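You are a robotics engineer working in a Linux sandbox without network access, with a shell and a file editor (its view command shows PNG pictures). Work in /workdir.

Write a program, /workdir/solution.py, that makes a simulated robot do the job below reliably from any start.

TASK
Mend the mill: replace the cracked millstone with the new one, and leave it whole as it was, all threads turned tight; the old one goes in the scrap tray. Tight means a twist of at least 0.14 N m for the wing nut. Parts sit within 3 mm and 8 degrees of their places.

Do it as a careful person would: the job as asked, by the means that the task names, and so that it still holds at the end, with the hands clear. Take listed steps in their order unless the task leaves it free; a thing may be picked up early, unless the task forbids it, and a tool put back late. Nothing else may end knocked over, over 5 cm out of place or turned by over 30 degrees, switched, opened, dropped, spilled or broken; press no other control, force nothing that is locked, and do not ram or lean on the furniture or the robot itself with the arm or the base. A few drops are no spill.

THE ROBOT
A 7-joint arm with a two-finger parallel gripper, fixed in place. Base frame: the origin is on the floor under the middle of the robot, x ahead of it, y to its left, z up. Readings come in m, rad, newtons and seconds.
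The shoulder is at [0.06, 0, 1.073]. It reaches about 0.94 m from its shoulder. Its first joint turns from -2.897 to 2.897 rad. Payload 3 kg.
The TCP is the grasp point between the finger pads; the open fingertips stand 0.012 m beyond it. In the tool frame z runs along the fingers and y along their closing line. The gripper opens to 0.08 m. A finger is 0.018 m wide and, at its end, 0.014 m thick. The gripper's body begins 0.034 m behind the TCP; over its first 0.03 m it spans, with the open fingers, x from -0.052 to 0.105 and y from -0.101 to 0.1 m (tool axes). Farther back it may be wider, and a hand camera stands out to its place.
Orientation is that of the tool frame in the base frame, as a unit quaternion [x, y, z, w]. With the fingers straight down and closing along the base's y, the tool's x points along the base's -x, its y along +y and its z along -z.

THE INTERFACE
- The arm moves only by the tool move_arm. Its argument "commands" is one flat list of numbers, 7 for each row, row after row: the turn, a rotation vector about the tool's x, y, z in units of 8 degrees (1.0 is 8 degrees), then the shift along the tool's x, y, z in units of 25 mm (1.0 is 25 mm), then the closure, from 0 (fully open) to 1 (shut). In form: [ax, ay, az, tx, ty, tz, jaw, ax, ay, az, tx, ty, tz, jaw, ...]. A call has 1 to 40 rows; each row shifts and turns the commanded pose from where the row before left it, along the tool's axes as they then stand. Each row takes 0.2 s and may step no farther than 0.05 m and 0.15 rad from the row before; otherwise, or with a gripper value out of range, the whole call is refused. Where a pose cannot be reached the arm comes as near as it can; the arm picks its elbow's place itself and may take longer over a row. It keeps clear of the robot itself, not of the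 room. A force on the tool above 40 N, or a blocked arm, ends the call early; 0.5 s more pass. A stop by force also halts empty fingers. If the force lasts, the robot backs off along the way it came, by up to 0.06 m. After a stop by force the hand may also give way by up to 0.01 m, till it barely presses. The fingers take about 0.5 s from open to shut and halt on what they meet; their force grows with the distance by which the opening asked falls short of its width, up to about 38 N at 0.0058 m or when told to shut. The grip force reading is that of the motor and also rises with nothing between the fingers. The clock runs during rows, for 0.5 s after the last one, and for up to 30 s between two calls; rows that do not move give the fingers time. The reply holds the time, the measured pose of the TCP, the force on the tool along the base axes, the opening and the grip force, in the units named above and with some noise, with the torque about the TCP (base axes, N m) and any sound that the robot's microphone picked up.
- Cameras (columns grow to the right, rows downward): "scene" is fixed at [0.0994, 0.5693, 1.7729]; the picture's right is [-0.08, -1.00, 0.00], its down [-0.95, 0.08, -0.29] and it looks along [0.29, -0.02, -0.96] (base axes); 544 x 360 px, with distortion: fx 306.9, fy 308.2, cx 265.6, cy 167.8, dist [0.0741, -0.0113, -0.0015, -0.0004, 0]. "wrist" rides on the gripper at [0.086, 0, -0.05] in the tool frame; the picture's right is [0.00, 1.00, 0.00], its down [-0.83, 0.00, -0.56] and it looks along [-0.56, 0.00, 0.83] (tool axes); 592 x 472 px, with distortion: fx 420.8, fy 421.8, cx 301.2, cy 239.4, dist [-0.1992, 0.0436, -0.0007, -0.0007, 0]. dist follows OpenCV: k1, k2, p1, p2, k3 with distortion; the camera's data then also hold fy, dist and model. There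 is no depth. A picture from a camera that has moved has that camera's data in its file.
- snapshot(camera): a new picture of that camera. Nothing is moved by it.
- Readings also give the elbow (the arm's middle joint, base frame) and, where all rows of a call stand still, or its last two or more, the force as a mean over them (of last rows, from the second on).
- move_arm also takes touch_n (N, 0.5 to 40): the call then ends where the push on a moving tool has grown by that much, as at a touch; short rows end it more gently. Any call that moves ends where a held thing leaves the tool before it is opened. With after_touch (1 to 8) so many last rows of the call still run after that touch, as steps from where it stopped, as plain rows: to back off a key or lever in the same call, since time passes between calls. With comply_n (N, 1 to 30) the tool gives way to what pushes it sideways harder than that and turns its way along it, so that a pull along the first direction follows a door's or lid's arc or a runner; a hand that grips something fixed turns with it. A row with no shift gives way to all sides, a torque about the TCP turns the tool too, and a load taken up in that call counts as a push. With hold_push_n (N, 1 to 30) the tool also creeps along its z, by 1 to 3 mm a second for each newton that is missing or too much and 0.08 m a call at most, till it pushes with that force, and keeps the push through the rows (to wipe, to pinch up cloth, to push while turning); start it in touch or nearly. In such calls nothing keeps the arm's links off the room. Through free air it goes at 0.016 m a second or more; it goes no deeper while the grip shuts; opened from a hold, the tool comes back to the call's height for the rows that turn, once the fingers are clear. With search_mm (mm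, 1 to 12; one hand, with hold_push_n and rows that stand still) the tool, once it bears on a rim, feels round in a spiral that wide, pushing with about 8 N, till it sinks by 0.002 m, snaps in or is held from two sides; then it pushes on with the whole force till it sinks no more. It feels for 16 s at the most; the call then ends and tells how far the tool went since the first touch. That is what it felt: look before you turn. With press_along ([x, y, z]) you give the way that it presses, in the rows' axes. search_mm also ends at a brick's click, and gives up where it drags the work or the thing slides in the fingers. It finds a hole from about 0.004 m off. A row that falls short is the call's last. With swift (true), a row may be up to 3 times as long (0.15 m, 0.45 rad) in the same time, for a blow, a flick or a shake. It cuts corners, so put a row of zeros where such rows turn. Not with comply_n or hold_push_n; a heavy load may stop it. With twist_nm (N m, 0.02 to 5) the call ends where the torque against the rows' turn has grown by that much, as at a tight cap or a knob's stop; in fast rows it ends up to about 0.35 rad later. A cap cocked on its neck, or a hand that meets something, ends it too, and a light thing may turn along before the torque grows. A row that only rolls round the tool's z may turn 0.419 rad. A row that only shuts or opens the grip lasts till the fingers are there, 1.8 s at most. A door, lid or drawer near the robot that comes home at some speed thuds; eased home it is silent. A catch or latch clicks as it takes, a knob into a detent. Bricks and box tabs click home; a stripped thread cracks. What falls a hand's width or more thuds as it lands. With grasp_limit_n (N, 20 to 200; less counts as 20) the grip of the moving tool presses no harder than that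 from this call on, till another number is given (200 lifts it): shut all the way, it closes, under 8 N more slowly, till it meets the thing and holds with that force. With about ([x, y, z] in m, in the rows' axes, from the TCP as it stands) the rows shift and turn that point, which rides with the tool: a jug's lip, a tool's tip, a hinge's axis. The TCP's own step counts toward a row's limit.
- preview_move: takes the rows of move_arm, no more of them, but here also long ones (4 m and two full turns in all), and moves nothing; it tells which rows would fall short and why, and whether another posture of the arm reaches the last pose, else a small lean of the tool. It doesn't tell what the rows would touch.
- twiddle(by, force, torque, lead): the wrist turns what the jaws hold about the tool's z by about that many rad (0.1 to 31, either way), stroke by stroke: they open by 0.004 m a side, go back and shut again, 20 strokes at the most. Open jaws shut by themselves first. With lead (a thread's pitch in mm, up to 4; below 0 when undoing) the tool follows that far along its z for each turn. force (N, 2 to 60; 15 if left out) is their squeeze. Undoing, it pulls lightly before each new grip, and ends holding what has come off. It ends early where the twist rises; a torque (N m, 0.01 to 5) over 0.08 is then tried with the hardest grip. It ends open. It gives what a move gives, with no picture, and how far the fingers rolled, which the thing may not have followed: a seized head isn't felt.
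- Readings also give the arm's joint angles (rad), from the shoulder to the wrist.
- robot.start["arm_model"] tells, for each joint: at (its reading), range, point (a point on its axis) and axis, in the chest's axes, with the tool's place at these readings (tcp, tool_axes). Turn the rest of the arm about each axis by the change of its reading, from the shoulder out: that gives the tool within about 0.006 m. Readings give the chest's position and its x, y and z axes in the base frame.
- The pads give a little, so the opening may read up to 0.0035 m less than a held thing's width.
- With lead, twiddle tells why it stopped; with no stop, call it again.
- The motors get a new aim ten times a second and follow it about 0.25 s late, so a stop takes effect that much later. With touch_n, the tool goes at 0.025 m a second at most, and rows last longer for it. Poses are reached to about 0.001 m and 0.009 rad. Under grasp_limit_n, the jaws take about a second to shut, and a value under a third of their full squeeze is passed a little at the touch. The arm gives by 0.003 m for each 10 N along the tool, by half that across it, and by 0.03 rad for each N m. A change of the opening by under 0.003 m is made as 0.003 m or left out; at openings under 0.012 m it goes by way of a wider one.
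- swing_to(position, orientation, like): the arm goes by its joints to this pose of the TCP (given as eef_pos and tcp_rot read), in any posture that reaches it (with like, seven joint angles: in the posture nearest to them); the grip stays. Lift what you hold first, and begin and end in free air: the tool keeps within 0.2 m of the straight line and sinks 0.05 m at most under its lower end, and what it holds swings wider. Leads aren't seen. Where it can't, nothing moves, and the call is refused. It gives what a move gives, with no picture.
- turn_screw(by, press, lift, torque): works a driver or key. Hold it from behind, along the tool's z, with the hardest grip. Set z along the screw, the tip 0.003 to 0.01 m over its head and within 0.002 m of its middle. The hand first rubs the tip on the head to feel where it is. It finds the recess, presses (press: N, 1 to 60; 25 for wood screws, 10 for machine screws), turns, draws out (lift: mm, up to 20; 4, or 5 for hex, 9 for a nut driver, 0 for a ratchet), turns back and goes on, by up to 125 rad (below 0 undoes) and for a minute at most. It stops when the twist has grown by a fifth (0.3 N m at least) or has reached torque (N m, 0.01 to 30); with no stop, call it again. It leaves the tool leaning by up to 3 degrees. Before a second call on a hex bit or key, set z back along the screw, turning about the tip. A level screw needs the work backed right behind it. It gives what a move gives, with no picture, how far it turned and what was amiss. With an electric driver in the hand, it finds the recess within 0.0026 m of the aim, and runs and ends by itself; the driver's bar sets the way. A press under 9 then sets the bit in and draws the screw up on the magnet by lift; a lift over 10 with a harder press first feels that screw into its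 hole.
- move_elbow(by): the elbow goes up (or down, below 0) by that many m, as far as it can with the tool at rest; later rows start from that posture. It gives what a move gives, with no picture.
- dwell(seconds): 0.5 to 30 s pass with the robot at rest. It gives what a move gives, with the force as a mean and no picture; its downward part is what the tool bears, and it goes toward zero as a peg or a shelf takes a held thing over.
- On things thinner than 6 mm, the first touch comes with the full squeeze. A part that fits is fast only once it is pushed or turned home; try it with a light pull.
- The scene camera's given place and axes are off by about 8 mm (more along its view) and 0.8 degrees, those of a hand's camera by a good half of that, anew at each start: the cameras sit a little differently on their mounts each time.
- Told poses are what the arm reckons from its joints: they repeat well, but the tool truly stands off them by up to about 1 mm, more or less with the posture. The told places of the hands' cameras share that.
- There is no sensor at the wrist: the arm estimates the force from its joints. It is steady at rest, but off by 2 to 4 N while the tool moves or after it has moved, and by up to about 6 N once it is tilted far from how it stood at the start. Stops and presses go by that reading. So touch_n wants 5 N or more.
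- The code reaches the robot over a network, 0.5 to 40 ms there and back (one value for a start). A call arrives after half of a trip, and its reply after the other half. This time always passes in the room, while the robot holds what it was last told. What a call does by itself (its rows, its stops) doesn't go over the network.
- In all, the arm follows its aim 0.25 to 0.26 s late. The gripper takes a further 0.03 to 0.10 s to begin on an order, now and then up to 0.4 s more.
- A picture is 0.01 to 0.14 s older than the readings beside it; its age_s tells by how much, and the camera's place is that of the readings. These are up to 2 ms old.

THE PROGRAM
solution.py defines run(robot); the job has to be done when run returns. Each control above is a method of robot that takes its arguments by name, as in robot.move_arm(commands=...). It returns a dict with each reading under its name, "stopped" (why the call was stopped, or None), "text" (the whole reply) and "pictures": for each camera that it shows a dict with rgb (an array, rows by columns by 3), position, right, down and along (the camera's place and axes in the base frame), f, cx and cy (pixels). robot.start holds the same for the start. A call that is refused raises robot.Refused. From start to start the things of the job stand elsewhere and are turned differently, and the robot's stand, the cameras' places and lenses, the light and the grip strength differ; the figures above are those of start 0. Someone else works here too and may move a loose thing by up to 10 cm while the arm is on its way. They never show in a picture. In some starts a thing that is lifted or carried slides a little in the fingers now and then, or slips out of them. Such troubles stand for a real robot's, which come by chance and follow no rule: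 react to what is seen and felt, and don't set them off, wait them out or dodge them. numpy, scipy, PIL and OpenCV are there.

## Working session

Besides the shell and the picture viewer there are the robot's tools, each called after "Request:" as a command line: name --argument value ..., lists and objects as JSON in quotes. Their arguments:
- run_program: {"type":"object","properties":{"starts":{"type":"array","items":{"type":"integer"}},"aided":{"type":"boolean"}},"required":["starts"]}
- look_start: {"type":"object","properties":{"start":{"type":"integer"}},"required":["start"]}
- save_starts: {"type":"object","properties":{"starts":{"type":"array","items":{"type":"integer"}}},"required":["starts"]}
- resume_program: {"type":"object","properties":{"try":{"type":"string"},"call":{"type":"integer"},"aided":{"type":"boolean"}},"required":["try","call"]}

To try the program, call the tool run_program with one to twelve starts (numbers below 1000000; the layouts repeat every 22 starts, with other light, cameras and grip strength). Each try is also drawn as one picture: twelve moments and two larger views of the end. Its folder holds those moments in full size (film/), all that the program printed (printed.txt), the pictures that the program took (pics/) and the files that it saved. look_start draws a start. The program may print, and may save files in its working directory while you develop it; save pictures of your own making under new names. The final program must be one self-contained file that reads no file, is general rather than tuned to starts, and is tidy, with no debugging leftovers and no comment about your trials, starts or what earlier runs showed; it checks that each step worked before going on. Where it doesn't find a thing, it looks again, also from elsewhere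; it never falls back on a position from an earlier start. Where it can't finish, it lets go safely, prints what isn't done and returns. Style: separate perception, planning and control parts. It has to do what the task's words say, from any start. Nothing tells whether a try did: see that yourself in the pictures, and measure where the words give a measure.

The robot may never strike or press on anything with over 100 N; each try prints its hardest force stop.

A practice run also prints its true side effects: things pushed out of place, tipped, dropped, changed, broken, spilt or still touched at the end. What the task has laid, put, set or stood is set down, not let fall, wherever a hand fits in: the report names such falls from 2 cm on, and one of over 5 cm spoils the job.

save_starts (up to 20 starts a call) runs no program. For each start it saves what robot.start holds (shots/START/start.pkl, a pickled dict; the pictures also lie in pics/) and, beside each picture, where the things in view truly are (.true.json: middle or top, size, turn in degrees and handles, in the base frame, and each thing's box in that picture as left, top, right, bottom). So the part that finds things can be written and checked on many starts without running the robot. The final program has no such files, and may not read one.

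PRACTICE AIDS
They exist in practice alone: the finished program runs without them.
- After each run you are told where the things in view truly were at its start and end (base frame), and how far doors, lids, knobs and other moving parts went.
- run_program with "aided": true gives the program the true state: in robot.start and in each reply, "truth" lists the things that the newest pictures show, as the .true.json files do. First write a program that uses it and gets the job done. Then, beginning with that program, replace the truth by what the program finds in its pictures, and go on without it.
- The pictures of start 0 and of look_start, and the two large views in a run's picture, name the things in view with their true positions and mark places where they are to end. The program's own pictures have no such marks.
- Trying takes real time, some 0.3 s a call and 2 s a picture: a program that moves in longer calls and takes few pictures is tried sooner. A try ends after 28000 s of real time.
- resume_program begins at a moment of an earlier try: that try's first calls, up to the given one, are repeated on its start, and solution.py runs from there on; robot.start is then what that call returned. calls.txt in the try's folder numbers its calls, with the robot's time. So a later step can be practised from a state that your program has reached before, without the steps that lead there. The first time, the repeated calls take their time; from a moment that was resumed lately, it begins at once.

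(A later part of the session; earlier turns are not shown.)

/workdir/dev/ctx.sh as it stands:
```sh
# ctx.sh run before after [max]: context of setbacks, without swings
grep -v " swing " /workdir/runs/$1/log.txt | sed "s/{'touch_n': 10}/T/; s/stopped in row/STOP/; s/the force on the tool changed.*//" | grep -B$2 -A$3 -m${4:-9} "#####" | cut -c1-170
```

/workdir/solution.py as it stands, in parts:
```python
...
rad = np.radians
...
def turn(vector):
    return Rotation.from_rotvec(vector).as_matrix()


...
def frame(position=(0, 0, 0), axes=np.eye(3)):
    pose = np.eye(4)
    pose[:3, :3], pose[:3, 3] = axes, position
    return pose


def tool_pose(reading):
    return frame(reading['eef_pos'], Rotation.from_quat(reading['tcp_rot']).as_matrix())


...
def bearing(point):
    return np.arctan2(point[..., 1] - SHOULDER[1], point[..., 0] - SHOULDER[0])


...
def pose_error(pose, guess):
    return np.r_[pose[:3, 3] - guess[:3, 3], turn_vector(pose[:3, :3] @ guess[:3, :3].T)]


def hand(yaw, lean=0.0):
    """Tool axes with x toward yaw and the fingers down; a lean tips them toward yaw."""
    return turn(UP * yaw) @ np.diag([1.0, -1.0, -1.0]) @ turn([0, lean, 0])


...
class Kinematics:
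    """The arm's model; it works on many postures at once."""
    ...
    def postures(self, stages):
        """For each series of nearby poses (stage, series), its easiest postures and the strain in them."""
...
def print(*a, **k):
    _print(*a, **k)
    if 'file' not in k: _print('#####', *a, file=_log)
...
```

```bash
cd /workdir; awk '/===== fit the runner/,0' runs/027_start5/log.txt | grep -v " swing " | sed "s/{'touch_n': 10}/T/; s/stopped in row/STOP/; s/the force on the tool changed.*//" | cut -c1-150 | awk '/move_1 /{c++; if(c>3 && length($0)<82) next} !/move_1 /{c=0} {print}' | head -170
```

```text
===== fit the runner
c293 t444.2 move_4 p[728.9 362.4 989.8] g79.7 F[-1, 0, -2] Mz-0.12 q3 0.79 q7 -2.28  
c296 t449.9 move_7 p[389.5 354.3 835.9] g79.7 F[-1, -1, -3] Mz0.17 q3 0.01 q7 -0.60  
c297 t450.6 move_1 p[389.4 354.5 836.0] g79.7 F[0, -2, -3] Mz0.17 q3 0.01 q7 -0.60  
c298 pic 036
      SEE runner q0.93 [389.4 354.7 739.9] yaw[-58.0] tilt[0.1] ERR [0.4 -0.3 -0.1] yaw [-0.0] truetilt 0  
c299 t451.5 move_1 p[389.4 354.5 836.0] g79.7 F[0, -1, -3] Mz0.16 q3 0.01 q7 -0.60  
c300 t456.2 move_21T p[389.8 355.1 756.1] g79.7 F[0, 0, -1] Mz0.05 q3 -0.01 q7 -0.43  
c301 pic 037
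      SEE runner q0.67 [389.8 354.8 740.2] yaw[-58.0] tilt[0.1] ERR [0.8 -0.2 0.2] yaw [0.0] truetilt 0  
c302 t457.2 move_1T p[389.8 354.9 756.3] g79.7 F[-1, 0, -1] Mz0.08 q3 -0.00 q7 -0.44  
c303 t458.6 move_1 p[389.8 354.8 756.4] g56.9 F[0, 1, -1] Mz-0.05 q3 -0.01 q7 -0.44  
c304 t461.5 move_11 p[389.7 353.7 989.3] g56.9 F[-2, -1, -4] Mz0.10 q3 0.08 q7 -0.95  
c307 t466.0 move_3 p[740.5 369.1 931.4] g56.9 F[-1, 1, -3] Mz0.00 q3 -0.02 q7 -1.25  
c308 pic 038
      SEE runner q0.66 [740.9 369.4 915.5] yaw[-77.8] tilt[0.1] ERR [0.9 -0.6 0.5] yaw [0.2] truetilt 0 slip [0.2 -0.6 -0.0] [0.3 0.3 -0.0] 
      SEE mill q0.91 [741.4 370.0 740.4] yaw[-77.9] tilt[0.0] ERR [0.4 -0.0 0.4] yaw [0.1] truetilt 0  
c309 t468.0 move_6T p[741.0 369.9 910.3] g56.9 F[-1, -1, -2] Mz0.12 q3 -0.02 q7 -1.24  
c310 t468.8 move_1T p[742.0 370.2 911.1] g56.9 F[-1, -1, -3] Mz0.03 q3 -0.02 q7 -1.24  
c311 t470.3 move_14T p[741.7 370.0 904.2] g56.9 F[-2, 0, -2] Mz0.10 q3 -0.02 q7 -1.23 STOP 5: 
c312 pic 039
      SEE runner q0.66 [742.0 370.6 888.5] yaw[-77.8] tilt[0.2] ERR [1.0 -0.4 0.5] yaw [0.2] truetilt 0 slip [0.1 -0.7 -0.4] [0.3 0.4 -0.1] 
c313 t471.4 move_1T p[741.5 371.2 905.7] g56.9 F[-1, 0, -2] Mz-0.03 q3 -0.02 q7 -1.24  
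c314 t472.1 move_1T p[741.0 370.5 907.3] g56.9 F[-1, 0, -3] Mz-0.05 q3 -0.02 q7 -1.23  
c315 t475.2 move_13T p[741.8 369.2 857.9] g56.9 F[-1, -1, 0] Mz0.00 q3 -0.03 q7 -1.20  
c316 pic 040
      SEE runner q0.64 [742.3 369.3 842.0] yaw[-77.7] tilt[0.9] ERR [1.1 -0.5 0.0] yaw [0.3] truetilt 0 slip [0.4 -0.5 0.2] [0.4 1.4 -0.1] 
c317 t476.4 move_1 p[741.7 369.6 856.7] g79.7 F[0, 0, -2] Mz0.05 q3 -0.03 q7 -1.19  
c318 t477.5 move_3 p[741.6 369.1 928.9] g79.7 F[0, 0, -2] Mz-0.02 q3 -0.02 q7 -1.26  
c319 pic 041
      SEE runner q0.84 [742.1 369.0 841.6] yaw[-77.8] tilt[0.0] ERR [1.0 -1.0 -0.4] yaw [0.2] truetilt 0  
===== fit the crank
c320 t479.1 move_4 p[727.9 362.5 990.0] g79.7 F[0, 0, -1] Mz0.03 q3 -0.01 q7 -1.30  
c324 t486.5 move_7 p[547.5 271.2 833.2] g79.7 F[0, -1, -1] Mz-0.03 q3 0.01 q7 1.20  
c325 t487.4 move_1 p[547.5 270.9 833.0] g35.8 F[0, 0, -1] Mz-0.02 q3 0.01 q7 1.20  
c326 pic 042
      SEE crank q0.86 [511.1 301.3 739.7] yaw[-39.4] tilt[0.1] ERR [1.2 -1.0 -0.2] yaw [-0.4] truetilt 0  
c327 t488.4 move_1 p[547.3 271.4 834.3] g35.8 F[1, 1, -1] Mz-0.05 q3 0.01 q7 1.20  
c328 t493.2 move_21T p[547.7 271.8 754.8] g35.8 F[0, -1, -1] Mz0.13 q3 0.00 q7 1.21  
c329 pic 043
      SEE crank q0.81 [511.0 301.1 739.4] yaw[-39.4] tilt[0.1] ERR [1.2 -1.2 -0.7] yaw [-0.4] truetilt 0  
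c330 t494.2 move_1T p[547.4 270.9 753.8] g35.8 F[0, 1, 0] Mz-0.01 q3 0.01 q7 1.19  
c331 t495.1 move_1 p[547.5 271.0 753.8] g13.1 F[0, 1, 0] Mz0.02 q3 0.01 q7 1.19  
c332 t498.0 move_11 p[546.7 271.1 990.1] g13.1 F[0, 0, -2] Mz-0.13 q3 0.02 q7 1.19  
c335 t502.2 move_3 p[751.3 323.8 930.5] g13.1 F[0, -1, -1] Mz-0.02 q3 -0.36 q7 1.67  
c336 pic 044
      SEE crank q0.83 [741.3 370.1 916.0] yaw[-78.1] tilt[0.8] ERR [0.2 -1.6 -1.2] yaw [-0.1] truetilt 1 slip [0.4 -0.1 0.0] [1.0 0.3 0.2] 
      SEE mill q0.94 [741.4 369.0 740.4] yaw[-77.8] tilt[0.0] ERR [0.4 -1.0 0.4] yaw [0.2] truetilt 0  
c337 t504.3 move_6T p[751.4 323.3 909.0] g13.1 F[0, -1, -1] Mz0.05 q3 -0.36 q7 1.66  
c338 t505.0 move_1T p[751.4 323.2 910.0] g13.1 F[0, -1, -2] Mz0.08 q3 -0.36 q7 1.66  
c339 t507.3 move_9T p[751.0 322.8 877.9] g13.1 F[0, 0, 1] Mz0.04 q3 -0.35 q7 1.65  
c340 pic 045
      SEE crank q0.87 [740.7 369.0 863.8] yaw[-77.5] tilt[0.2] ERR [0.7 -0.6 -0.3] yaw [-0.5] truetilt 0 slip [0.4 -0.3 -0.6] [1.0 0.5 0.0] 
c341 t508.4 move_1 p[751.0 322.7 877.5] g36.2 F[0, 0, 0] Mz-0.10 q3 -0.35 q7 1.65  
c342 t509.6 move_3 p[750.7 321.9 929.4] g36.2 F[-1, -1, -2] Mz-0.16 q3 -0.36 q7 1.66  
c343 pic 046
      SEE crank q0.81 [740.8 370.6 867.5] yaw[-78.0] tilt[14.2] ERR [0.3 -0.5 -2.4] yaw [-0.0] truetilt 13  
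===== screw the wing nut tight
c344 t511.5 move_4 p[749.4 321.7 990.2] g36.2 F[0, 0, -2] Mz-0.17 q3 -0.37 q7 1.67  
c349 t521.2 move_7 p[535.5 427.1 835.4] g36.2 F[-1, 0, -2] Mz-0.05 q3 0.03 q7 -1.99  
c350 t522.1 move_1 p[535.4 427.1 835.3] g52.2 F[-1, 0, -2] Mz-0.04 q3 0.03 q7 -1.99  
c351 pic 047
      SEE wing nut q0.93 [535.5 426.9 740.1] yaw[-23.2] tilt[0.1] ERR [1.5 -0.1 0.3] yaw [-0.2] truetilt 0  
c352 t523.0 move_1 p[535.8 426.4 835.2] g52.2 F[0, 1, -2] Mz-0.06 q3 0.03 q7 -1.99  
c353 t527.7 move_21T p[535.6 427.2 755.1] g52.2 F[0, 0, -1] Mz-0.01 q3 0.02 q7 -1.99  
c354 pic 048
      SEE wing nut q0.83 [535.3 427.0 739.1] yaw[-23.1] tilt[0.2] ERR [1.3 0.1 -0.7] yaw [-0.1] truetilt 0  
c355 t528.6 move_1T p[534.4 427.1 754.5] g52.2 F[0, 1, -1] Mz-0.04 q3 0.02 q7 -1.99  
c356 t529.6 move_1 p[534.4 427.2 754.5] g17.1 F[0, 0, -1] Mz-0.04 q3 0.02 q7 -1.99  
c357 t532.3 move_11 p[534.6 427.7 989.3] g17.1 F[-1, 0, -2] Mz-0.22 q3 0.04 q7 -2.00  
c359 t535.4 move_3 p[740.6 369.0 929.9] g17.1 F[-1, 0, -1] Mz-0.12 q3 -0.00 q7 -2.41  
c360 pic 049
      SEE wing nut q0.83 [741.3 369.4 915.1] yaw[-13.4] tilt[0.5] ERR [0.4 -0.5 -0.7] yaw [-0.4] truetilt 0 slip [0.6 -0.6 -0.2] [-0.2 -0.4 0.0] 
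      SEE mill q0.67 [741.7 370.3 740.3] yaw[-78.4] tilt[0.0] ERR [0.7 0.3 0.3] yaw [-0.4] truetilt 0  
c361 t537.6 move_5T p[741.6 370.5 909.9] g17.1 F[1, -1, -1] Mz0.02 q3 0.00 q7 -2.41  
c362 t538.4 move_1T p[741.6 370.6 909.8] g17.1 F[1, -1, -2] Mz-0.04 q3 0.00 q7 -2.40  
c363 t539.8 move_3T p[741.4 370.3 903.8] g17.1 F[0, -1, 0] Mz-0.07 q3 0.00 q7 -2.40 STOP 3: 
c364 pic 050
      SEE wing nut q0.86 [742.4 370.3 889.1] yaw[-13.9] tilt[0.9] ERR [1.5 -0.5 0.3] yaw [0.1] truetilt 0 slip [0.9 -0.2 -0.3] [-1.2 -0.5 0.0] 
c365 t541.3 move_2T p[741.2 370.8 907.5] g17.1 F[0, 0, -2] Mz-0.13 q3 0.01 q7 -2.41  
c366 t542.0 move_1T p[741.1 370.7 908.1] g17.1 F[0, 1, -1] Mz-0.08 q3 0.01 q7 -2.40  
c367 t542.7 move_1T p[741.1 370.8 907.8] g17.1 F[0, 0, -2] Mz-0.01 q3 0.01 q7 -2.41  
c368 t544.1 move_3T p[741.1 369.9 903.5] g17.1 F[-1, 0, -1] Mz-0.01 q3 0.01 q7 -2.41 STOP 3: 
c369 pic 051
      SEE wing nut q0.88 [742.0 370.5 888.7] yaw[-13.5] tilt[1.0] ERR [1.1 -0.7 -0.1] yaw [0.5] truetilt 1 slip [0.7 -0.5 -0.2] [-0.4 -0.9 -0.2] 
c370 t545.6 move_2T p[740.4 371.4 907.8] g17.1 F[0, 0, -1] Mz-0.22 q3 0.01 q7 -2.40  
c371 t546.3 move_1T p[742.0 370.7 907.7] g17.1 F[0, 0, -1] Mz-0.22 q3 0.01 q7 -2.40  
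c372 t547.0 move_1T p[741.0 370.3 908.9] g17.1 F[0, -1, -1] Mz-0.22 q3 0.01 q7 -2.40  
c373 t548.5 move_3T p[741.2 371.5 904.2] g17.1 F[0, 0, -1] Mz-0.14 q3 0.01 q7 -2.39 STOP 3: 
c374 pic 052
      SEE wing nut q0.85 [741.8 371.9 889.5] yaw[-13.5] tilt[0.3] ERR [0.9 -0.1 -0.3] yaw [0.5] truetilt 0 slip [0.3 -0.5 -0.2] [-0.2 -1.1 -0.3] 
c375 t549.8 move_1T p[741.0 369.9 907.0] g17.1 F[0, -1, -1] Mz-0.21 q3 0.01 q7 -2.40  
c376 t550.5 move_1T p[740.9 371.2 908.4] g17.1 F[0, -1, -1] Mz-0.17 q3 0.01 q7 -2.38  
c377 t551.2 move_1T p[741.5 370.2 908.5] g17.1 F[0, -1, -2] Mz-0.16 q3 0.01 q7 -2.40  
c378 t552.6 move_3T p[741.2 369.7 903.0] g17.1 F[-3, -2, 1] Mz-0.12 q3 0.01 q7 -2.40 STOP 3: 
c379 pic 053
      SEE wing nut q0.87 [742.2 369.9 888.5] yaw[-13.6] tilt[0.2] ERR [1.2 -0.1 -0.3] yaw [0.4] truetilt 0 slip [0.6 -0.4 -0.5] [-0.3 -1.3 -0.2] 
c380 t554.1 move_2T p[741.2 372.0 907.5] g17.1 F[-1, 0, -1] Mz-0.29 q3 0.01 q7 -2.39  
c381 t554.8 move_1T p[741.0 370.1 908.2] g17.1 F[-1, 0, -1] Mz-0.30 q3 0.01 q7 -2.39  
c382 t555.5 move_1T p[742.0 370.9 907.0] g17.1 F[0, 0, -1] Mz-0.30 q3 0.01 q7 -2.39  
c383 t556.6 move_3T p[740.9 369.9 903.0] g17.1 F[-3, -2, 7] Mz-0.09 q3 0.01 q7 -2.39  
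c384 pic 054
      SEE wing nut q0.89 [741.7 370.4 888.0] yaw[-13.6] tilt[0.2] ERR [0.7 -0.7 -0.8] yaw [0.4] truetilt 0 slip [0.3 -0.6 -0.0] [-0.2 -1.4 -0.2] 
c385 t558.1 move_2T p[741.2 370.2 903.3] g17.1 F[-2, -2, 0] Mz-0.10 q3 0.01 q7 -2.39  
c386 t559.1 move_2T p[741.6 371.1 907.5] g17.1 F[-1, 0, -1] Mz-0.13 q3 0.01 q7 -2.38  
c387 t559.8 move_1T p[741.8 371.0 908.4] g17.1 F[0, -1, -1] Mz-0.19 q3 0.02 q7 -2.39  
c388 t560.9 move_3T p[740.6 370.4 903.0] g17.1 F[-4, -2, 6] Mz0.06 q3 0.02 q7 -2.39  
c389 pic 055
      SEE wing nut q0.88 [741.6 370.5 888.5] yaw[-13.7] tilt[0.2] ERR [0.7 -0.5 -0.3] yaw [0.3] truetilt 0 slip [0.7 -0.3 -0.5] [-0.2 -1.4 -0.1] 
c390 t562.3 move_2T p[741.4 370.3 903.4] g17.1 F[-3, -1, 1] Mz0.01 q3 0.02 q7 -2.39  
c391 t563.2 move_2T p[740.9 371.4 907.1] g17.1 F[-1, 0, -1] Mz-0.08 q3 0.02 q7 -2.39  
c392 t563.9 move_1T p[741.6 370.1 908.2] g17.1 F[0, 0, -1] Mz-0.13 q3 0.02 q7 -2.39  
c393 t565.3 move_3T p[740.9 370.2 903.1] g17.1 F[-1, 0, 0] Mz-0.08 q3 0.02 q7 -2.39 STOP 3: 
c394 pic 056
      SEE wing nut q0.84 [741.7 370.6 888.2] yaw[-13.6] tilt[0.6] ERR [0.8 -0.5 -0.6] yaw [0.4] truetilt 0 slip [0.3 -0.4 -0.1] [-0.6 -2.1 -0.3] 
c395 t566.9 move_2T p[742.1 370.4 907.6] g17.1 F[-1, 0, -2] Mz-0.20 q3 0.02 q7 -2.39  
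c396 t567.6 move_1T p[741.8 371.5 908.5] g17.1 F[0, 0, -2] Mz-0.11 q3 0.02 q7 -2.38  
c397 t568.3 move_1T p[741.4 369.8 908.1] g17.1 F[0, 1, -2] Mz-0.09 q3 0.02 q7 -2.38  
c398 t569.8 move_3T p[740.8 369.8 902.8] g17.1 F[-1, -1, 0] Mz-0.12 q3 0.02 q7 -2.39 STOP 3: 
c399 pic 057
      SEE wing nut q0.92 [741.4 370.5 888.3] yaw[-13.1] tilt[0.7] ERR [0.6 -0.6 -0.5] yaw [-0.1] truetilt 0 slip [-0.0 -0.6 -0.5] [-0.6 -2.5 -0.2] 
c400 t571.3 move_2T p[741.7 371.0 907.8] g17.1 F[0, 0, -2] Mz-0.17 q3 0.02 q7 -2.38  
c401 t572.0 move_1T p[741.0 370.8 907.8] g17.1 F[0, 0, -1] Mz-0.22 q3 0.02 q7 -2.38  
c402 t572.7 move_1T p[740.8 370.7 907.5] g17.1 F[0, 0, -1] Mz-0.23 q3 0.02 q7 -2.38  
c403 t573.8 move_3T p[741.3 370.1 903.1] g17.1 F[-3, -2, 7] Mz-0.17 q3 0.02 q7 -2.37  
c404 pic 058
      SEE wing nut q0.90 [742.3 370.3 888.6] yaw[-13.6] tilt[0.8] ERR [0.4 -0.5 -0.2] yaw [-0.6] truetilt 1 slip [0.3 -0.5 -0.5] [-0.7 -2.8 -0.3] 
##### screw the wing nut tight: the wing nut did not go down the spindle
c405 t575.8 move_4T p[741.6 371.3 907.9] g17.1 F[-1, 0, -2] Mz-0.05 q3 0.02 q7 -2.38  
c406 t576.9 move_3T p[741.3 370.2 912.3] g17.1 F[0, 0, -2] Mz-0.18 q3 0.02 q7 -2.38  
c407 t578.6 move_4 p[727.4 362.6 989.6] g17.1 F[0, 0, -2] Mz-0.09 q3 0.04 q7 -2.38  
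c409 t582.4 move_7 p[533.9 462.0 834.3] g17.1 F[0, -1, -1] Mz-0.07 q3 0.03 q7 -2.33  
c410 pic 059
      SEE wing nut q0.78 [534.7 462.7 819.8] yaw[2.8] tilt[0.1] ERR [0.7 -0.3 0.0] yaw [-0.2] truetilt 1 slip [0.0 -0.6 -0.5] [-0.1 -3.2 -0.8] 
c411 t583.7 move_1 p[533.4 463.2 834.2] g17.1 F[0, -1, -1] Mz-0.10 q3 0.04 q7 -2.33  
c412 t588.8 move_21T p[532.6 462.9 753.8] g17.1 F[-1, -1, 0] Mz0.01 q3 0.02 q7 -2.33 STOP 21: 
c413 t589.5 move_1T p[534.1 462.8 753.8] g17.1 F[-2, 0, 2] Mz-0.02 q3 0.02 q7 -2.33  
c414 t590.4 move_1 p[533.9 461.3 752.9] g52.0 F[-1, -1, -1] Mz-0.01 q3 0.03 q7 -2.33  
c415 t591.7 move_4 p[533.6 461.8 832.9] g52.0 F[-1, 0, -1] Mz-0.19 q3 0.05 q7 -2.33  
c416 pic 060
      SEE wing nut q0.95 [535.4 463.1 739.8] yaw[2.6] tilt[0.1] ERR [1.4 0.1 -0.0] yaw [-0.4] truetilt 0  
c417 t594.1 move_8 p[534.4 462.2 990.4] g52.0 F[0, -1, -1] Mz-0.26 q3 0.06 q7 -2.36  
c419 t596.8 move_7 p[535.6 462.8 834.4] g52.0 F[1, 0, -1] Mz-0.14 q3 0.02 q7 -2.40  
c420 t597.5 move_1 p[535.5 462.7 834.6] g52.0 F[1, -1, -1] Mz-0.17 q3 0.02 q7 -2.40  
c421 pic 061
      SEE wing nut q0.92 [534.9 463.0 739.9] yaw[2.7] tilt[0.1] ERR [0.9 0.0 0.1] yaw [-0.3] truetilt 0  
c422 t598.5 move_1 p[535.6 462.6 834.5] g52.0 F[1, 0, 0] Mz-0.24 q3 0.03 q7 -2.40  
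c423 t603.0 move_20T p[534.6 462.7 754.3] g52.0 F[-1, 0, 0] Mz-0.06 q3 0.02 q7 -2.40  
c424 pic 062
      SEE wing nut q0.78 [534.8 462.9 739.6] yaw[2.8] tilt[0.3] ERR [0.8 -0.0 -0.2] yaw [-0.2] truetilt 0  
c425 t604.0 move_1T p[535.3 462.8 754.9] g52.0 F[-1, 0, -1] Mz-0.07 q3 0.01 q7 -2.40  
c426 t605.0 move_1 p[535.2 462.9 754.8] g17.1 F[-1, 0, -1] Mz-0.07 q3 0.01 q7 -2.40  
c427 t607.7 move_11 p[535.5 462.6 990.1] g17.1 F[0, 0, -2] Mz-0.14 q3 0.04 q7 -2.40  
c429 t610.6 move_3 p[741.9 370.5 930.2] g17.1 F[-1, -1, 0] Mz-0.17 q3 -0.02 q7 -2.41  
c430 pic 063
      SEE wing nut q0.84 [741.4 371.2 914.8] yaw[-13.5] tilt[0.4] ERR [0.5 0.2 0.0] yaw [-0.5] truetilt 0 slip [-0.7 -0.6 0.3] [0.1 -0.7 -0.1] 
      SEE mill q0.64 [741.3 370.0 740.4] yaw[-78.6] tilt[0.0] ERR [0.3 0.0 0.4] yaw [-0.6] truetilt 0  
c431 t612.9 move_5T p[742.0 370.1 910.6] g17.1 F[0, 0, -1] Mz0.08 q3 -0.01 q7 -2.41  
c432 t613.6 move_1T p[742.2 370.0 911.8] g17.1 F[0, -1, -1] Mz0.00 q3 -0.02 q7 -2.40  
c433 t615.0 move_4T p[742.2 369.8 904.0] g16.9 F[-3, -2, 6] Mz0.07 q3 -0.01 q7 -2.41  
c434 pic 064
      SEE wing nut q0.87 [741.9 370.0 888.6] yaw[-13.1] tilt[0.5] ERR [0.9 -0.9 -0.2] yaw [-0.1] truetilt 1 slip [-0.7 -0.1 0.4] [-0.5 -1.0 -0.1] 
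c435 t616.5 move_2T p[742.0 369.7 903.9] g17.1 F[0, -3, 1] Mz0.07 q3 -0.01 q7 -2.41  
c436 t617.4 move_2T p[741.1 371.0 907.8] g16.9 F[0, 1, -2] Mz-0.08 q3 -0.01 q7 -2.41  
c437 t618.1 move_1T p[741.5 369.3 908.7] g16.9 F[-1, 0, -1] Mz-0.12 q3 -0.01 q7 -2.40  
c438 t619.6 move_3T p[741.7 369.8 903.9] g17.1 F[0, -2, -1] Mz-0.06 q3 -0.01 q7 -2.41 STOP 3: 
c439 pic 065
      SEE wing nut q0.90 [741.7 370.5 888.6] yaw[-13.3] tilt[0.2] ERR [0.7 -0.5 -0.2] yaw [-0.3] truetilt 1 slip [-0.4 -0.6 0.3] [-0.3 -0.9 -0.2] 
c440 t621.1 move_2T p[741.3 371.0 908.4] g17.1 F[0, -3, -1] Mz-0.25 q3 -0.01 q7 -2.41  
c441 t621.8 move_1T p[741.7 370.1 908.0] g17.1 F[0, -2, -1] Mz-0.24 q3 -0.01 q7 -2.41  
```

```bash
cd /workdir; awk '/^c441 /,0' runs/027_start5/log.txt | grep -v " swing " | sed "s/{'touch_n': 10}/T/; s/stopped in row/STOP/; s/the force on the tool changed.*//; s/move_//; s/ q3 [-0-9.]*//" | cut -c1-140 | head -190
```

```text
c441 t621.8 1T p[741.7 370.1 908.0] g17.1 F[0, -2, -1] Mz-0.24 q7 -2.41  
c442 t622.5 1T p[741.4 370.4 909.3] g17.1 F[0, -1, -1] Mz-0.17 q7 -2.40  
c443 t623.6 3T p[741.8 368.7 899.0] g17.1 F[-3, -2, 1] Mz-0.13 q7 -2.41  
c444 pic 066
      SEE wing nut q0.88 [741.6 369.7 883.7] yaw[-11.6] tilt[0.5] ERR [0.7 -0.4 -0.1] yaw [0.4] truetilt 0 slip [-0.6 -0.8 0.3] [-0.1 -1.1 -
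c445 t625.5 1 p[741.8 368.6 899.0] g52.0 F[1, 0, 0] Mz-0.13 q7 -2.41  
c446 t626.2 1 p[741.5 371.5 897.7] g52.0 F[0, 0, 0] Mz-0.15 q7 -2.41  
c447 t627.3 1 p[741.7 369.0 897.4] g17.1 F[-3, -5, 0] Mz-0.14 q7 -2.41  
c448 t628.2 2 p[741.7 368.9 897.4] g17.1 F[-1, -7, -1] Mz-0.05 q7 -2.23  
c449 t629.2 2 p[741.6 368.9 897.4] g17.1 F[-1, -7, -3] Mz0.07 q7 -2.06  
c450 t630.3 2 p[741.5 368.9 897.4] g17.1 F[2, -9, -4] Mz-0.01 q7 -1.88  
c451 t631.2 2 p[741.5 368.9 897.4] g17.1 F[0, -12, -5] Mz-0.03 q7 -1.70  
c452 t632.1 2 p[741.4 369.0 897.4] g17.1 F[1, -12, -5] Mz-0.09 q7 -1.54  
c453 t633.0 2 p[740.9 371.6 897.4] g16.0 F[1, -10, -6] Mz-0.08 q7 -1.36  
c454 t633.9 2 p[741.2 371.7 897.4] g16.0 F[4, -6, -9] Mz-0.09 q7 -1.18  
c455 t634.9 2 p[741.5 371.6 897.5] g16.0 F[6, -3, -12] Mz-0.11 q7 -1.00  
c456 t635.8 2 p[741.2 371.3 897.9] g16.0 F[8, -1, -12] Mz-0.03 q7 -0.83  
c457 t636.7 2 p[741.4 371.3 898.2] g16.0 F[8, 1, -11] Mz-0.01 q7 -0.67  
c458 t637.6 2 p[741.0 370.8 898.6] g16.0 F[8, 4, -12] Mz-0.18 q7 -0.48  
c459 t638.5 2 p[741.3 370.4 898.5] g16.0 F[6, 2, -10] Mz-0.02 q7 -0.31  
c460 t639.4 2 p[741.5 370.0 898.5] g16.0 F[9, 5, -9] Mz-0.10 q7 -0.14  
c461 t640.3 2 p[741.3 369.5 898.7] g16.0 F[8, 4, -8] Mz-0.16 q7 0.04  
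c462 t641.2 2 p[742.6 369.2 898.0] g16.0 F[9, 2, -9] Mz-0.23 q7 0.22  
c463 t642.2 2 p[741.5 368.7 898.7] g16.0 F[10, 0, -7] Mz0.06 q7 0.39  
c464 t643.1 2 p[742.4 368.5 898.3] g16.0 F[11, -3, -7] Mz-0.04 q7 0.56  
c465 t644.8 1 p[743.2 368.9 897.9] g52.0 F[0, -1, -1] Mz-0.03 q7 0.56  
c466 t647.3 9 p[735.7 373.5 901.1] g52.0 F[0, 0, 0] Mz-0.15 q7 -2.38  
c467 t648.0 1 p[741.4 369.8 897.4] g52.0 F[0, 0, -1] Mz-0.01 q7 -2.38  
c468 t648.9 1 p[741.0 369.2 897.4] g16.0 F[-1, -3, 0] Mz-0.01 q7 -2.38  
c469 t649.8 2 p[741.1 369.2 897.4] g16.0 F[-3, -4, -1] Mz-0.09 q7 -2.21  
c470 t650.8 2 p[741.1 369.2 897.3] g16.0 F[-6, -6, 0] Mz0.03 q7 -2.04  
c471 t651.7 2 p[741.0 369.2 897.3] g16.0 F[-4, -7, -1] Mz0.04 q7 -1.86  
c472 t652.6 2 p[741.1 369.3 897.3] g16.0 F[-8, -9, -2] Mz-0.11 q7 -1.68  
c473 t653.5 2 p[741.1 369.3 897.2] g16.0 F[-7, -10, -2] Mz0.01 q7 -1.51  
c474 t654.4 2 p[741.2 369.4 897.2] g16.0 F[-11, -14, -2] Mz0.00 q7 -1.35  
c475 t655.3 2 p[741.2 369.5 897.2] g16.0 F[-10, -14, -2] Mz-0.09 q7 -1.18  
c476 t656.2 2 p[741.2 369.6 897.2] g16.0 F[-9, -13, -3] Mz-0.15 q7 -0.99  
c477 t657.2 2 p[741.3 369.7 897.2] g16.0 F[-10, -14, -2] Mz-0.17 q7 -0.83  
c478 t658.1 2 p[741.6 369.8 897.0] g16.0 F[-10, -14, -4] Mz-0.05 q7 -0.65  
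c479 t659.0 2 p[741.7 369.9 897.0] g16.0 F[-9, -14, -4] Mz-0.08 q7 -0.47  
c480 t659.9 2 p[742.0 370.3 897.0] g16.0 F[-8, -15, -4] Mz-0.11 q7 -0.30  
c481 t660.8 2 p[742.0 370.3 897.0] g16.0 F[0, -10, -7] Mz0.03 q7 -0.12  
c482 t661.7 2 p[742.0 370.2 897.0] g16.0 F[4, -8, -7] Mz-0.14 q7 0.06  
c483 t662.6 2 p[742.1 370.2 896.9] g16.0 F[3, -10, -7] Mz0.05 q7 0.23  
c484 t663.6 2 p[742.0 370.1 897.0] g16.0 F[8, -8, -9] Mz0.03 q7 0.41  
c485 t664.5 2 p[741.1 370.5 897.0] g16.0 F[7, -7, -9] Mz0.06 q7 0.57  
c486 t665.8 1 p[741.1 370.5 897.1] g52.0 F[0, 0, -1] Mz0.03 q7 0.57  
c487 t668.3 9 p[738.7 374.8 902.1] g52.0 F[0, 0, -1] Mz-0.02 q7 -2.38  
c488 t669.0 1 p[741.2 370.3 896.9] g52.0 F[0, -1, -1] Mz0.04 q7 -2.39  
c489 t669.9 1 p[741.3 370.5 897.2] g16.0 F[0, -1, 0] Mz0.00 q7 -2.39  
c490 t670.8 2 p[741.2 370.5 897.2] g16.0 F[-1, -2, 0] Mz-0.17 q7 -2.22  
c491 t671.7 2 p[741.2 370.4 897.2] g16.0 F[2, 3, -1] Mz-0.13 q7 -2.04  
c492 t672.6 2 p[741.2 370.3 897.1] g16.0 F[4, 3, 1] Mz-0.04 q7 -1.86  
c493 t673.6 2 p[741.1 370.3 897.1] g16.0 F[2, 3, 0] Mz-0.17 q7 -1.71  
c494 t674.5 2 p[741.0 370.3 897.1] g16.0 F[2, 6, 1] Mz-0.07 q7 -1.53  
c495 t675.4 2 p[741.0 370.2 897.0] g16.0 F[-1, 2, 0] Mz-0.09 q7 -1.35  
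c496 t676.3 2 p[740.9 370.2 897.0] g16.0 F[-1, 3, 1] Mz0.04 q7 -1.17  
c497 t677.2 2 p[740.8 370.2 897.0] g16.0 F[-3, 3, 1] Mz-0.10 q7 -1.00  
c498 t678.1 2 p[740.7 370.2 896.9] g16.0 F[-5, 2, 2] Mz-0.05 q7 -0.83  
c499 t679.0 2 p[740.7 370.3 896.9] g16.0 F[-7, 2, 1] Mz-0.05 q7 -0.65  
c500 t680.0 2 p[740.6 370.1 896.7] g16.0 F[-8, 4, 1] Mz-0.04 q7 -0.46  
c501 t681.0 2 p[740.6 370.2 896.7] g16.0 F[-11, 3, 2] Mz0.02 q7 -0.30  
c502 t681.7 1 p[740.6 370.3 896.7] g16.0 F[-15, 2, 2] Mz0.06 q7 -0.12  
c503 t682.6 2 p[740.7 370.4 896.6] g16.0 F[-16, 3, 2] Mz0.00 q7 0.04  
c504 t683.5 2 p[740.8 370.5 896.6] g16.0 F[-16, 3, 2] Mz0.03 q7 0.22  
c505 t684.4 2 p[740.8 370.5 896.5] g16.0 F[-16, 3, 3] Mz-0.10 q7 0.40  
c506 t685.4 2 p[741.1 370.5 896.5] g16.0 F[-17, 4, 3] Mz0.11 q7 0.57  
c507 t686.7 1 p[740.9 370.6 896.5] g52.0 F[-1, -1, 0] Mz0.07 q7 0.58  
c508 t689.1 9 p[747.7 364.6 895.3] g52.0 F[1, 0, -2] Mz-0.20 q7 -2.39  
##### screw the wing nut tight: the hand did not get where it should: None
c509 t690.9 5 p[731.0 356.1 989.8] g52.0 F[-1, 0, -1] Mz0.08 q7 -2.38  
c514 t699.0 3 p[740.8 370.0 929.9] g52.0 F[1, -1, -1] Mz-0.11 q7 0.72  
c515 t699.8 1 p[740.6 369.7 929.5] g52.0 F[1, -1, -2] Mz-0.13 q7 0.72  
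c516 pic 067
      SEE wing nut q0.85 [741.3 370.7 881.5] yaw[-155.6] tilt[0.1] ERR [1.2 -0.3 -0.3] yaw [-0.6] truetilt 0  
c517 t702.0 6 p[742.2 371.0 930.2] g52.0 F[0, 0, 0] Mz-0.14 q7 0.10  
c518 t704.3 9T p[741.0 370.5 897.1] g52.0 F[-1, -1, -1] Mz-0.02 q7 0.11  
c519 pic 068
      SEE wing nut q0.85 [741.5 370.9 881.8] yaw[-155.2] tilt[0.1] ERR [1.5 -0.1 -0.0] yaw [-0.2] truetilt 0  
c520 t705.9 1T p[740.6 370.7 896.3] g52.0 F[-1, -2, -1] Mz-0.02 q7 0.10  
c521 t706.6 1 p[742.2 369.8 897.3] g52.0 F[-1, -2, -1] Mz-0.12 q7 0.09  
c522 t707.5 1 p[741.8 370.9 897.1] g17.1 F[-1, 0, -1] Mz-0.09 q7 0.09  
c523 t708.4 2 p[741.8 370.7 897.1] g16.9 F[2, 4, -1] Mz-0.09 q7 0.26  
c524 t709.3 2 p[741.8 370.5 897.0] g17.1 F[5, 6, 0] Mz-0.15 q7 0.41  
c525 t710.2 2 p[741.6 370.4 897.2] g17.1 F[6, 6, 0] Mz-0.21 q7 0.57  
c526 t711.1 2 p[741.6 370.3 897.2] g17.1 F[6, 6, 0] Mz-0.13 q7 0.72  
c527 t712.5 1 p[741.6 370.2 897.1] g52.0 F[0, -1, -1] Mz-0.14 q7 0.72  
c528 t715.0 9 p[739.3 367.8 895.0] g52.0 F[-1, -1, -1] Mz-0.12 q7 -2.25  
c529 t715.7 1 p[741.7 369.9 896.7] g52.0 F[-1, -1, -1] Mz-0.16 q7 -2.24  
c530 t716.6 1 p[741.2 370.0 896.5] g17.1 F[-2, 0, -1] Mz-0.18 q7 -2.25  
c531 t717.5 2 p[741.2 369.9 896.5] g17.1 F[-2, 2, -1] Mz-0.07 q7 -2.07  
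c532 t718.4 2 p[741.2 369.9 896.4] g17.1 F[-1, 0, 0] Mz-0.12 q7 -1.89  
c533 t719.3 2 p[741.2 369.9 896.4] g17.1 F[-5, -1, -2] Mz-0.17 q7 -1.72  
c534 t720.2 2 p[741.2 369.8 896.4] g17.1 F[-5, -2, 0] Mz0.00 q7 -1.54  
c535 t721.1 2 p[740.8 369.9 896.3] g17.1 F[-4, -2, -1] Mz0.01 q7 -1.36  
c536 t721.9 1 p[740.8 369.9 896.2] g17.1 F[-8, -4, 0] Mz-0.13 q7 -1.20  
c537 t722.8 2 p[740.7 369.8 896.2] g17.1 F[-8, -3, 0] Mz-0.14 q7 -1.02  
c538 t723.7 2 p[740.7 369.9 896.2] g17.1 F[-11, -6, -1] Mz-0.08 q7 -0.84  
c539 t724.6 2 p[740.6 369.9 896.2] g17.1 F[-12, -4, -1] Mz-0.03 q7 -0.67  
c540 t725.5 2 p[741.3 370.1 896.4] g17.1 F[-14, -6, 1] Mz0.01 q7 -0.50  
c541 t726.2 1 p[741.3 370.2 896.4] g17.1 F[-13, -6, 0] Mz-0.08 q7 -0.32  
c542 t727.2 2 p[740.8 370.2 896.1] g17.1 F[-14, -5, -1] Mz-0.14 q7 -0.15  
c543 t728.0 1 p[740.9 370.3 896.1] g17.1 F[-15, -5, 1] Mz-0.14 q7 0.02  
c544 t728.7 1 p[743.6 371.2 896.2] g16.2 F[-8, -2, -1] Mz-0.17 q7 0.20  
c545 t729.6 2 p[743.7 370.7 896.2] g16.0 F[2, 2, -1] Mz-0.09 q7 0.38  
c546 t730.5 2 p[743.1 370.2 896.2] g16.0 F[11, 6, -1] Mz-0.11 q7 0.55  
c547 t731.4 2 p[741.9 369.4 896.5] g16.0 F[12, 6, 0] Mz-0.14 q7 0.72  
c548 t733.2 1 p[743.3 369.9 895.8] g52.0 F[0, 0, 0] Mz0.03 q7 0.73  
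c549 t735.5 9 p[736.3 368.2 896.5] g52.0 F[-1, 0, 0] Mz-0.24 q7 -2.25  
c550 t736.2 1 p[741.2 370.4 896.4] g52.0 F[-1, 0, -1] Mz-0.14 q7 -2.25  
c551 t737.1 1 p[741.1 370.2 896.1] g16.0 F[-1, 0, -1] Mz-0.11 q7 -2.25  
c552 t738.0 2 p[741.1 370.2 896.1] g16.0 F[-5, -2, 0] Mz-0.11 q7 -2.08  
c553 t739.0 2 p[741.1 370.2 896.1] g16.0 F[-3, -1, -1] Mz-0.06 q7 -1.90  
c554 t739.9 2 p[741.1 370.2 896.0] g16.0 F[-5, 0, 2] Mz-0.05 q7 -1.73  
c555 t740.8 2 p[741.1 370.2 896.0] g16.0 F[-5, -2, 1] Mz-0.07 q7 -1.55  
c556 t741.7 2 p[741.1 370.2 896.0] g16.0 F[-5, -1, 1] Mz-0.02 q7 -1.38  
c557 t742.6 2 p[741.0 370.2 895.9] g16.0 F[-5, -2, 1] Mz-0.11 q7 -1.20  
c558 t743.5 2 p[741.0 370.1 895.9] g16.0 F[-5, 0, 1] Mz-0.19 q7 -1.03  
c559 t744.4 2 p[741.0 370.1 895.9] g16.0 F[-7, -1, 1] Mz-0.17 q7 -0.85  
c560 t745.4 2 p[741.0 370.2 895.9] g16.0 F[-6, -1, 3] Mz-0.14 q7 -0.67  
c561 t746.3 2 p[741.0 370.2 895.9] g16.0 F[-7, 0, 3] Mz-0.13 q7 -0.50  
c562 t747.0 1 p[741.0 370.3 895.8] g16.0 F[-11, -2, 3] Mz-0.01 q7 -0.33  
c563 t747.9 2 p[741.0 370.3 895.8] g16.0 F[-10, 0, 4] Mz0.03 q7 -0.15  
c564 t748.8 2 p[741.0 370.3 895.7] g16.0 F[-10, -1, 3] Mz-0.03 q7 0.02  
c565 t749.7 2 p[741.1 370.4 895.6] g16.0 F[-12, 0, 3] Mz-0.02 q7 0.20  
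c566 t750.6 2 p[741.1 370.4 895.6] g16.0 F[-10, 0, 6] Mz-0.03 q7 0.38  
c567 t751.6 2 p[741.2 370.4 895.5] g16.0 F[-12, 1, 5] Mz0.01 q7 0.55  
c568 t752.6 2 p[741.3 370.4 895.4] g16.0 F[-9, 3, 4] Mz0.00 q7 0.73  
c569 t753.9 1 p[741.3 370.4 895.4] g52.0 F[-1, -1, -1] Mz-0.03 q7 0.73  
c570 t756.2 9 p[744.3 367.1 892.8] g52.0 F[0, 0, -1] Mz-0.03 q7 -2.25  
c571 t756.9 1 p[741.1 369.0 895.5] g52.0 F[0, -1, 0] Mz-0.15 q7 -2.24  
c572 t758.0 1 p[741.7 369.8 895.2] g16.0 F[0, 1, 0] Mz-0.10 q7 -2.24  
c573 t759.1 2 p[741.6 369.7 895.2] g16.0 F[0, 0, 0] Mz0.00 q7 -2.07  
c574 t760.0 2 p[741.5 369.6 895.2] g16.0 F[0, -1, 0] Mz-0.10 q7 -1.90  
c575 t760.9 2 p[741.4 369.5 895.1] g16.0 F[1, -3, -1] Mz0.09 q7 -1.72  
c576 t761.8 2 p[741.3 369.5 895.1] g16.0 F[1, -3, 0] Mz0.04 q7 -1.55  
c577 t762.7 2 p[741.2 369.4 895.1] g16.0 F[2, -4, -1] Mz-0.12 q7 -1.37  
c578 t763.6 2 p[741.2 369.5 895.3] g16.0 F[-2, -5, -1] Mz-0.10 q7 -1.19  
c579 t764.6 2 p[741.1 369.5 895.2] g16.0 F[-2, -8, 1] Mz-0.13 q7 -1.03  
c580 t765.5 2 p[741.0 369.5 895.2] g16.0 F[-4, -9, 0] Mz-0.01 q7 -0.84  
c581 t766.4 2 p[740.9 369.6 895.1] g16.0 F[-5, -10, 0] Mz-0.04 q7 -0.67  
c582 t767.3 2 p[740.8 369.7 895.0] g16.0 F[-8, -9, 2] Mz0.06 q7 -0.50  
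c583 t768.2 2 p[740.8 369.9 895.0] g16.0 F[-7, -11, 1] Mz-0.06 q7 -0.33  
c584 t769.1 2 p[740.8 370.0 894.9] g16.0 F[-10, -14, 3] Mz-0.09 q7 -0.14  
c585 t770.0 2 p[740.8 370.2 894.8] g16.0 F[-11, -14, 3] Mz0.08 q7 0.03  
c586 t771.0 2 p[740.9 370.3 894.8] g16.0 F[-12, -13, 2] Mz0.01 q7 0.19  
c587 t771.9 2 p[741.0 370.5 894.7] g16.0 F[-10, -11, 1] Mz-0.10 q7 0.37  
c588 t772.8 2 p[741.1 370.5 894.7] g16.0 F[-12, -9, 0] Mz-0.12 q7 0.55  
c589 t773.7 2 p[741.1 370.6 894.6] g16.0 F[-12, -10, 0] Mz-0.11 q7 0.72  
c590 t775.5 1 p[741.1 370.6 894.6] g52.0 F[0, -1, -1] Mz-0.11 q7 0.72  
c591 t777.8 9 p[744.0 372.5 895.3] g52.0 F[0, 0, -1] Mz-0.10 q7 -2.25  
c592 t778.5 1 p[742.0 369.5 894.2] g52.0 F[0, -1, -1] Mz-0.12 q7 -2.25  
c593 t779.4 1 p[741.5 370.2 895.2] g16.0 F[0, 0, -1] Mz-0.11 q7 -2.25  
c594 t780.3 2 p[741.4 370.1 895.2] g16.0 F[0, -1, 0] Mz-0.19 q7 -2.08  
c595 t781.0 1 p[741.4 370.1 895.2] g16.0 F[0, 0, 2] Mz0.00 q7 -1.91  
c596 t781.8 1 p[741.3 370.0 895.1] g16.0 F[-1, -1, 3] Mz-0.10 q7 -1.73  
c597 t782.7 2 p[741.3 370.0 895.1] g16.0 F[0, 0, 6] Mz0.09 q7 -1.55  
c598 t783.6 2 p[741.2 369.9 895.1] g16.0 F[-1, -1, 4] Mz-0.18 q7 -1.38  
c599 t784.5 2 p[741.2 369.9 895.0] g16.0 F[-3, -2, 5] Mz-0.05 q7 -1.20  
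c600 t785.4 2 p[741.1 369.9 895.0] g16.0 F[0, -1, 7] Mz-0.09 q7 -1.03  
c601 t786.3 2 p[741.0 369.9 894.9] g16.0 F[-1, 1, 7] Mz0.15 q7 -0.86  
c602 t787.2 2 p[741.0 370.0 894.9] g16.0 F[-6, -4, 8] Mz-0.06 q7 -0.68  
c603 t788.2 2 p[741.0 370.0 894.6] g16.0 F[-8, -3, 10] Mz-0.16 q7 -0.50  
c604 t789.1 2 p[741.0 370.1 894.6] g16.0 F[-6, -3, 8] Mz-0.19 q7 -0.33  
c605 t790.0 2 p[741.0 370.1 894.5] g16.0 F[-10, -5, 9] Mz-0.06 q7 -0.15  
c606 t790.9 2 p[740.9 370.2 894.4] g16.0 F[-10, -6, 10] Mz-0.05 q7 0.02  
c607 t791.8 2 p[741.0 370.3 894.3] g16.0 F[-11, -4, 11] Mz-0.09 q7 0.19  
c608 t792.7 2 p[741.0 370.4 894.2] g16.0 F[-12, -4, 11] Mz-0.07 q7 0.37  
c609 t793.6 2 p[741.1 370.4 894.1] g16.0 F[-11, -4, 11] Mz0.10 q7 0.55  
c610 t794.6 2 p[741.3 370.4 893.9] g16.0 F[-10, -2, 9] Mz-0.09 q7 0.72  
c611 t795.9 1 p[742.0 370.8 893.6] g52.0 F[1, 0, -1] Mz-0.09 q7 0.72  
c612 t798.2 9 p[742.7 368.0 889.2] g52.0 F[0, 0, -1] Mz-0.07 q7 -2.25  
c613 t798.9 1 p[741.9 370.2 893.7] g52.0 F[1, -1, -1] Mz-0.23 q7 -2.24  
c614 t799.8 1 p[742.0 370.3 894.0] g16.0 F[1, -1, -1] Mz-0.22 q7 -2.24  
c615 t800.8 2 p[741.9 370.2 894.0] g16.0 F[4, -1, 0] Mz-0.14 q7 -2.07  
c616 t801.7 2 p[741.9 370.1 893.9] g16.0 F[4, -1, -1] Mz-0.05 q7 -1.90  
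c617 t802.6 2 p[741.7 370.0 893.9] g16.0 F[10, 1, 0] Mz-0.17 q7 -1.72  
c618 t803.5 2 p[741.6 370.0 893.9] g16.0 F[9, 3, -1] Mz-0.18 q7 -1.55  
c619 t804.4 2 p[741.5 369.9 893.9] g16.0 F[8, 3, -1] Mz-0.15 q7 -1.37  
c620 t805.3 2 p[741.4 369.8 893.8] g16.0 F[8, 0, 0] Mz-0.19 q7 -1.19  
c621 t806.2 2 p[741.1 369.8 893.5] g16.0 F[8, 1, -2] Mz-0.11 q7 -1.02  
c622 t807.2 2 p[740.9 369.8 893.5] g16.0 F[11, 2, -1] Mz-0.06 q7 -0.85  
c623 t808.0 1 p[740.9 369.8 893.5] g16.0 F[5, -1, 0] Mz-0.16 q7 -0.67  
c624 t808.9 2 p[740.7 369.9 893.4] g16.0 F[6, 0, -2] Mz-0.11 q7 -0.50  
c625 t809.8 2 p[740.7 370.0 893.4] g16.0 F[2, -3, 0] Mz-0.10 q7 -0.32  
c626 t810.7 2 p[740.6 370.0 893.4] g16.0 F[2, -1, -3] Mz-0.22 q7 -0.15  
c627 t811.6 2 p[740.5 370.1 893.4] g16.0 F[-3, -6, -2] Mz-0.05 q7 0.02  
c628 t812.5 2 p[740.5 370.2 893.4] g16.0 F[-5, -5, -2] Mz-0.11 q7 0.20  
c629 t813.3 1 p[740.5 370.4 893.4] g16.0 F[-6, -4, -3] Mz-0.01 q7 0.37  
c630 t814.2 2 p[740.6 370.5 893.4] g16.0 F[-8, -5, -2] Mz-0.03 q7 0.55  
```

```bash
cd /workdir; cat src/10*.py src/20*.py src/25*.py src/40*.py > solution.py; cat >> solution.py <<'E'
def run(robot):
    K = Kinematics(robot.start)
    def mm(v): return np.round(np.ravel(v) * 1000, 2).tolist()
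    for P, yaw in (([0.74, 0.37, 1.0], 200), ([0.5, 0.1, 1.0], 270)):
        aim = frame(P, hand(bearing(np.array(P)) + rad(yaw)))
        q = K.postures([[aim]])[0][0, 0]
        r = robot.swing_to(position=P, orientation=Rotation.from_matrix(aim[:3, :3]).as_quat().tolist(), like=q.tolist())
        print(r['text'][:900])
        def show(tag):
            e = pose_error(tool_pose(r), aim); print(tag, mm(e[:3]), mm(e[3:]), np.round(r['wrist_force'], 1), r['stopped'])
        show('swing')
        def go(shift, roll=0, n=1, **k):
            nonlocal aim, r
            rows = []
            for _ in range(n):
                s = aim[:3, :3].T @ (np.array(shift) / 1000 / n); rows += [0, 0, roll / n / rad(8), *(s / 0.025), 0]
                aim = frame(aim[:3, 3] + np.array(shift) / 1000 / n, aim[:3, :3] @ turn([0, 0, roll / n]))
            r = robot.move_arm(commands=rows, **k); show('%s %.2f %s' % (shift, roll, k))
        go([0, 0, 0]); print(r['text'][:900]); go([0, 0, 0])
        go([0, 0, -60], n=3); go([0, 0, 0])
        for _ in range(3):
            go([0, 0, -5], n=2, touch_n=10); go([0, 0, 5], n=2, touch_n=10)
        for s in ([.5, 0, 0], [.5, 0, 0], [.5, 0, 0], [0, .5, 0], [0, .5, 0], [0, .5, 0], [-1.5, -1.5, 0], [0, 0, 0]):
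            go(s)
        go([0, 0, 0], -3, n=8); go([0, 0, 0]); go([0, 0, 0], 3, n=15); go([0, 0, 0]); go([0, 0, 0], -3, n=25); go([0, 0, 0])
        for _ in range(8): go([0, 0, 0], 0.375, n=2)
        go([0, 0, 100], n=4); go([-100, 0, 0], n=4); go([100, 0, 0], n=4)
E
```

```text
(no output)
```

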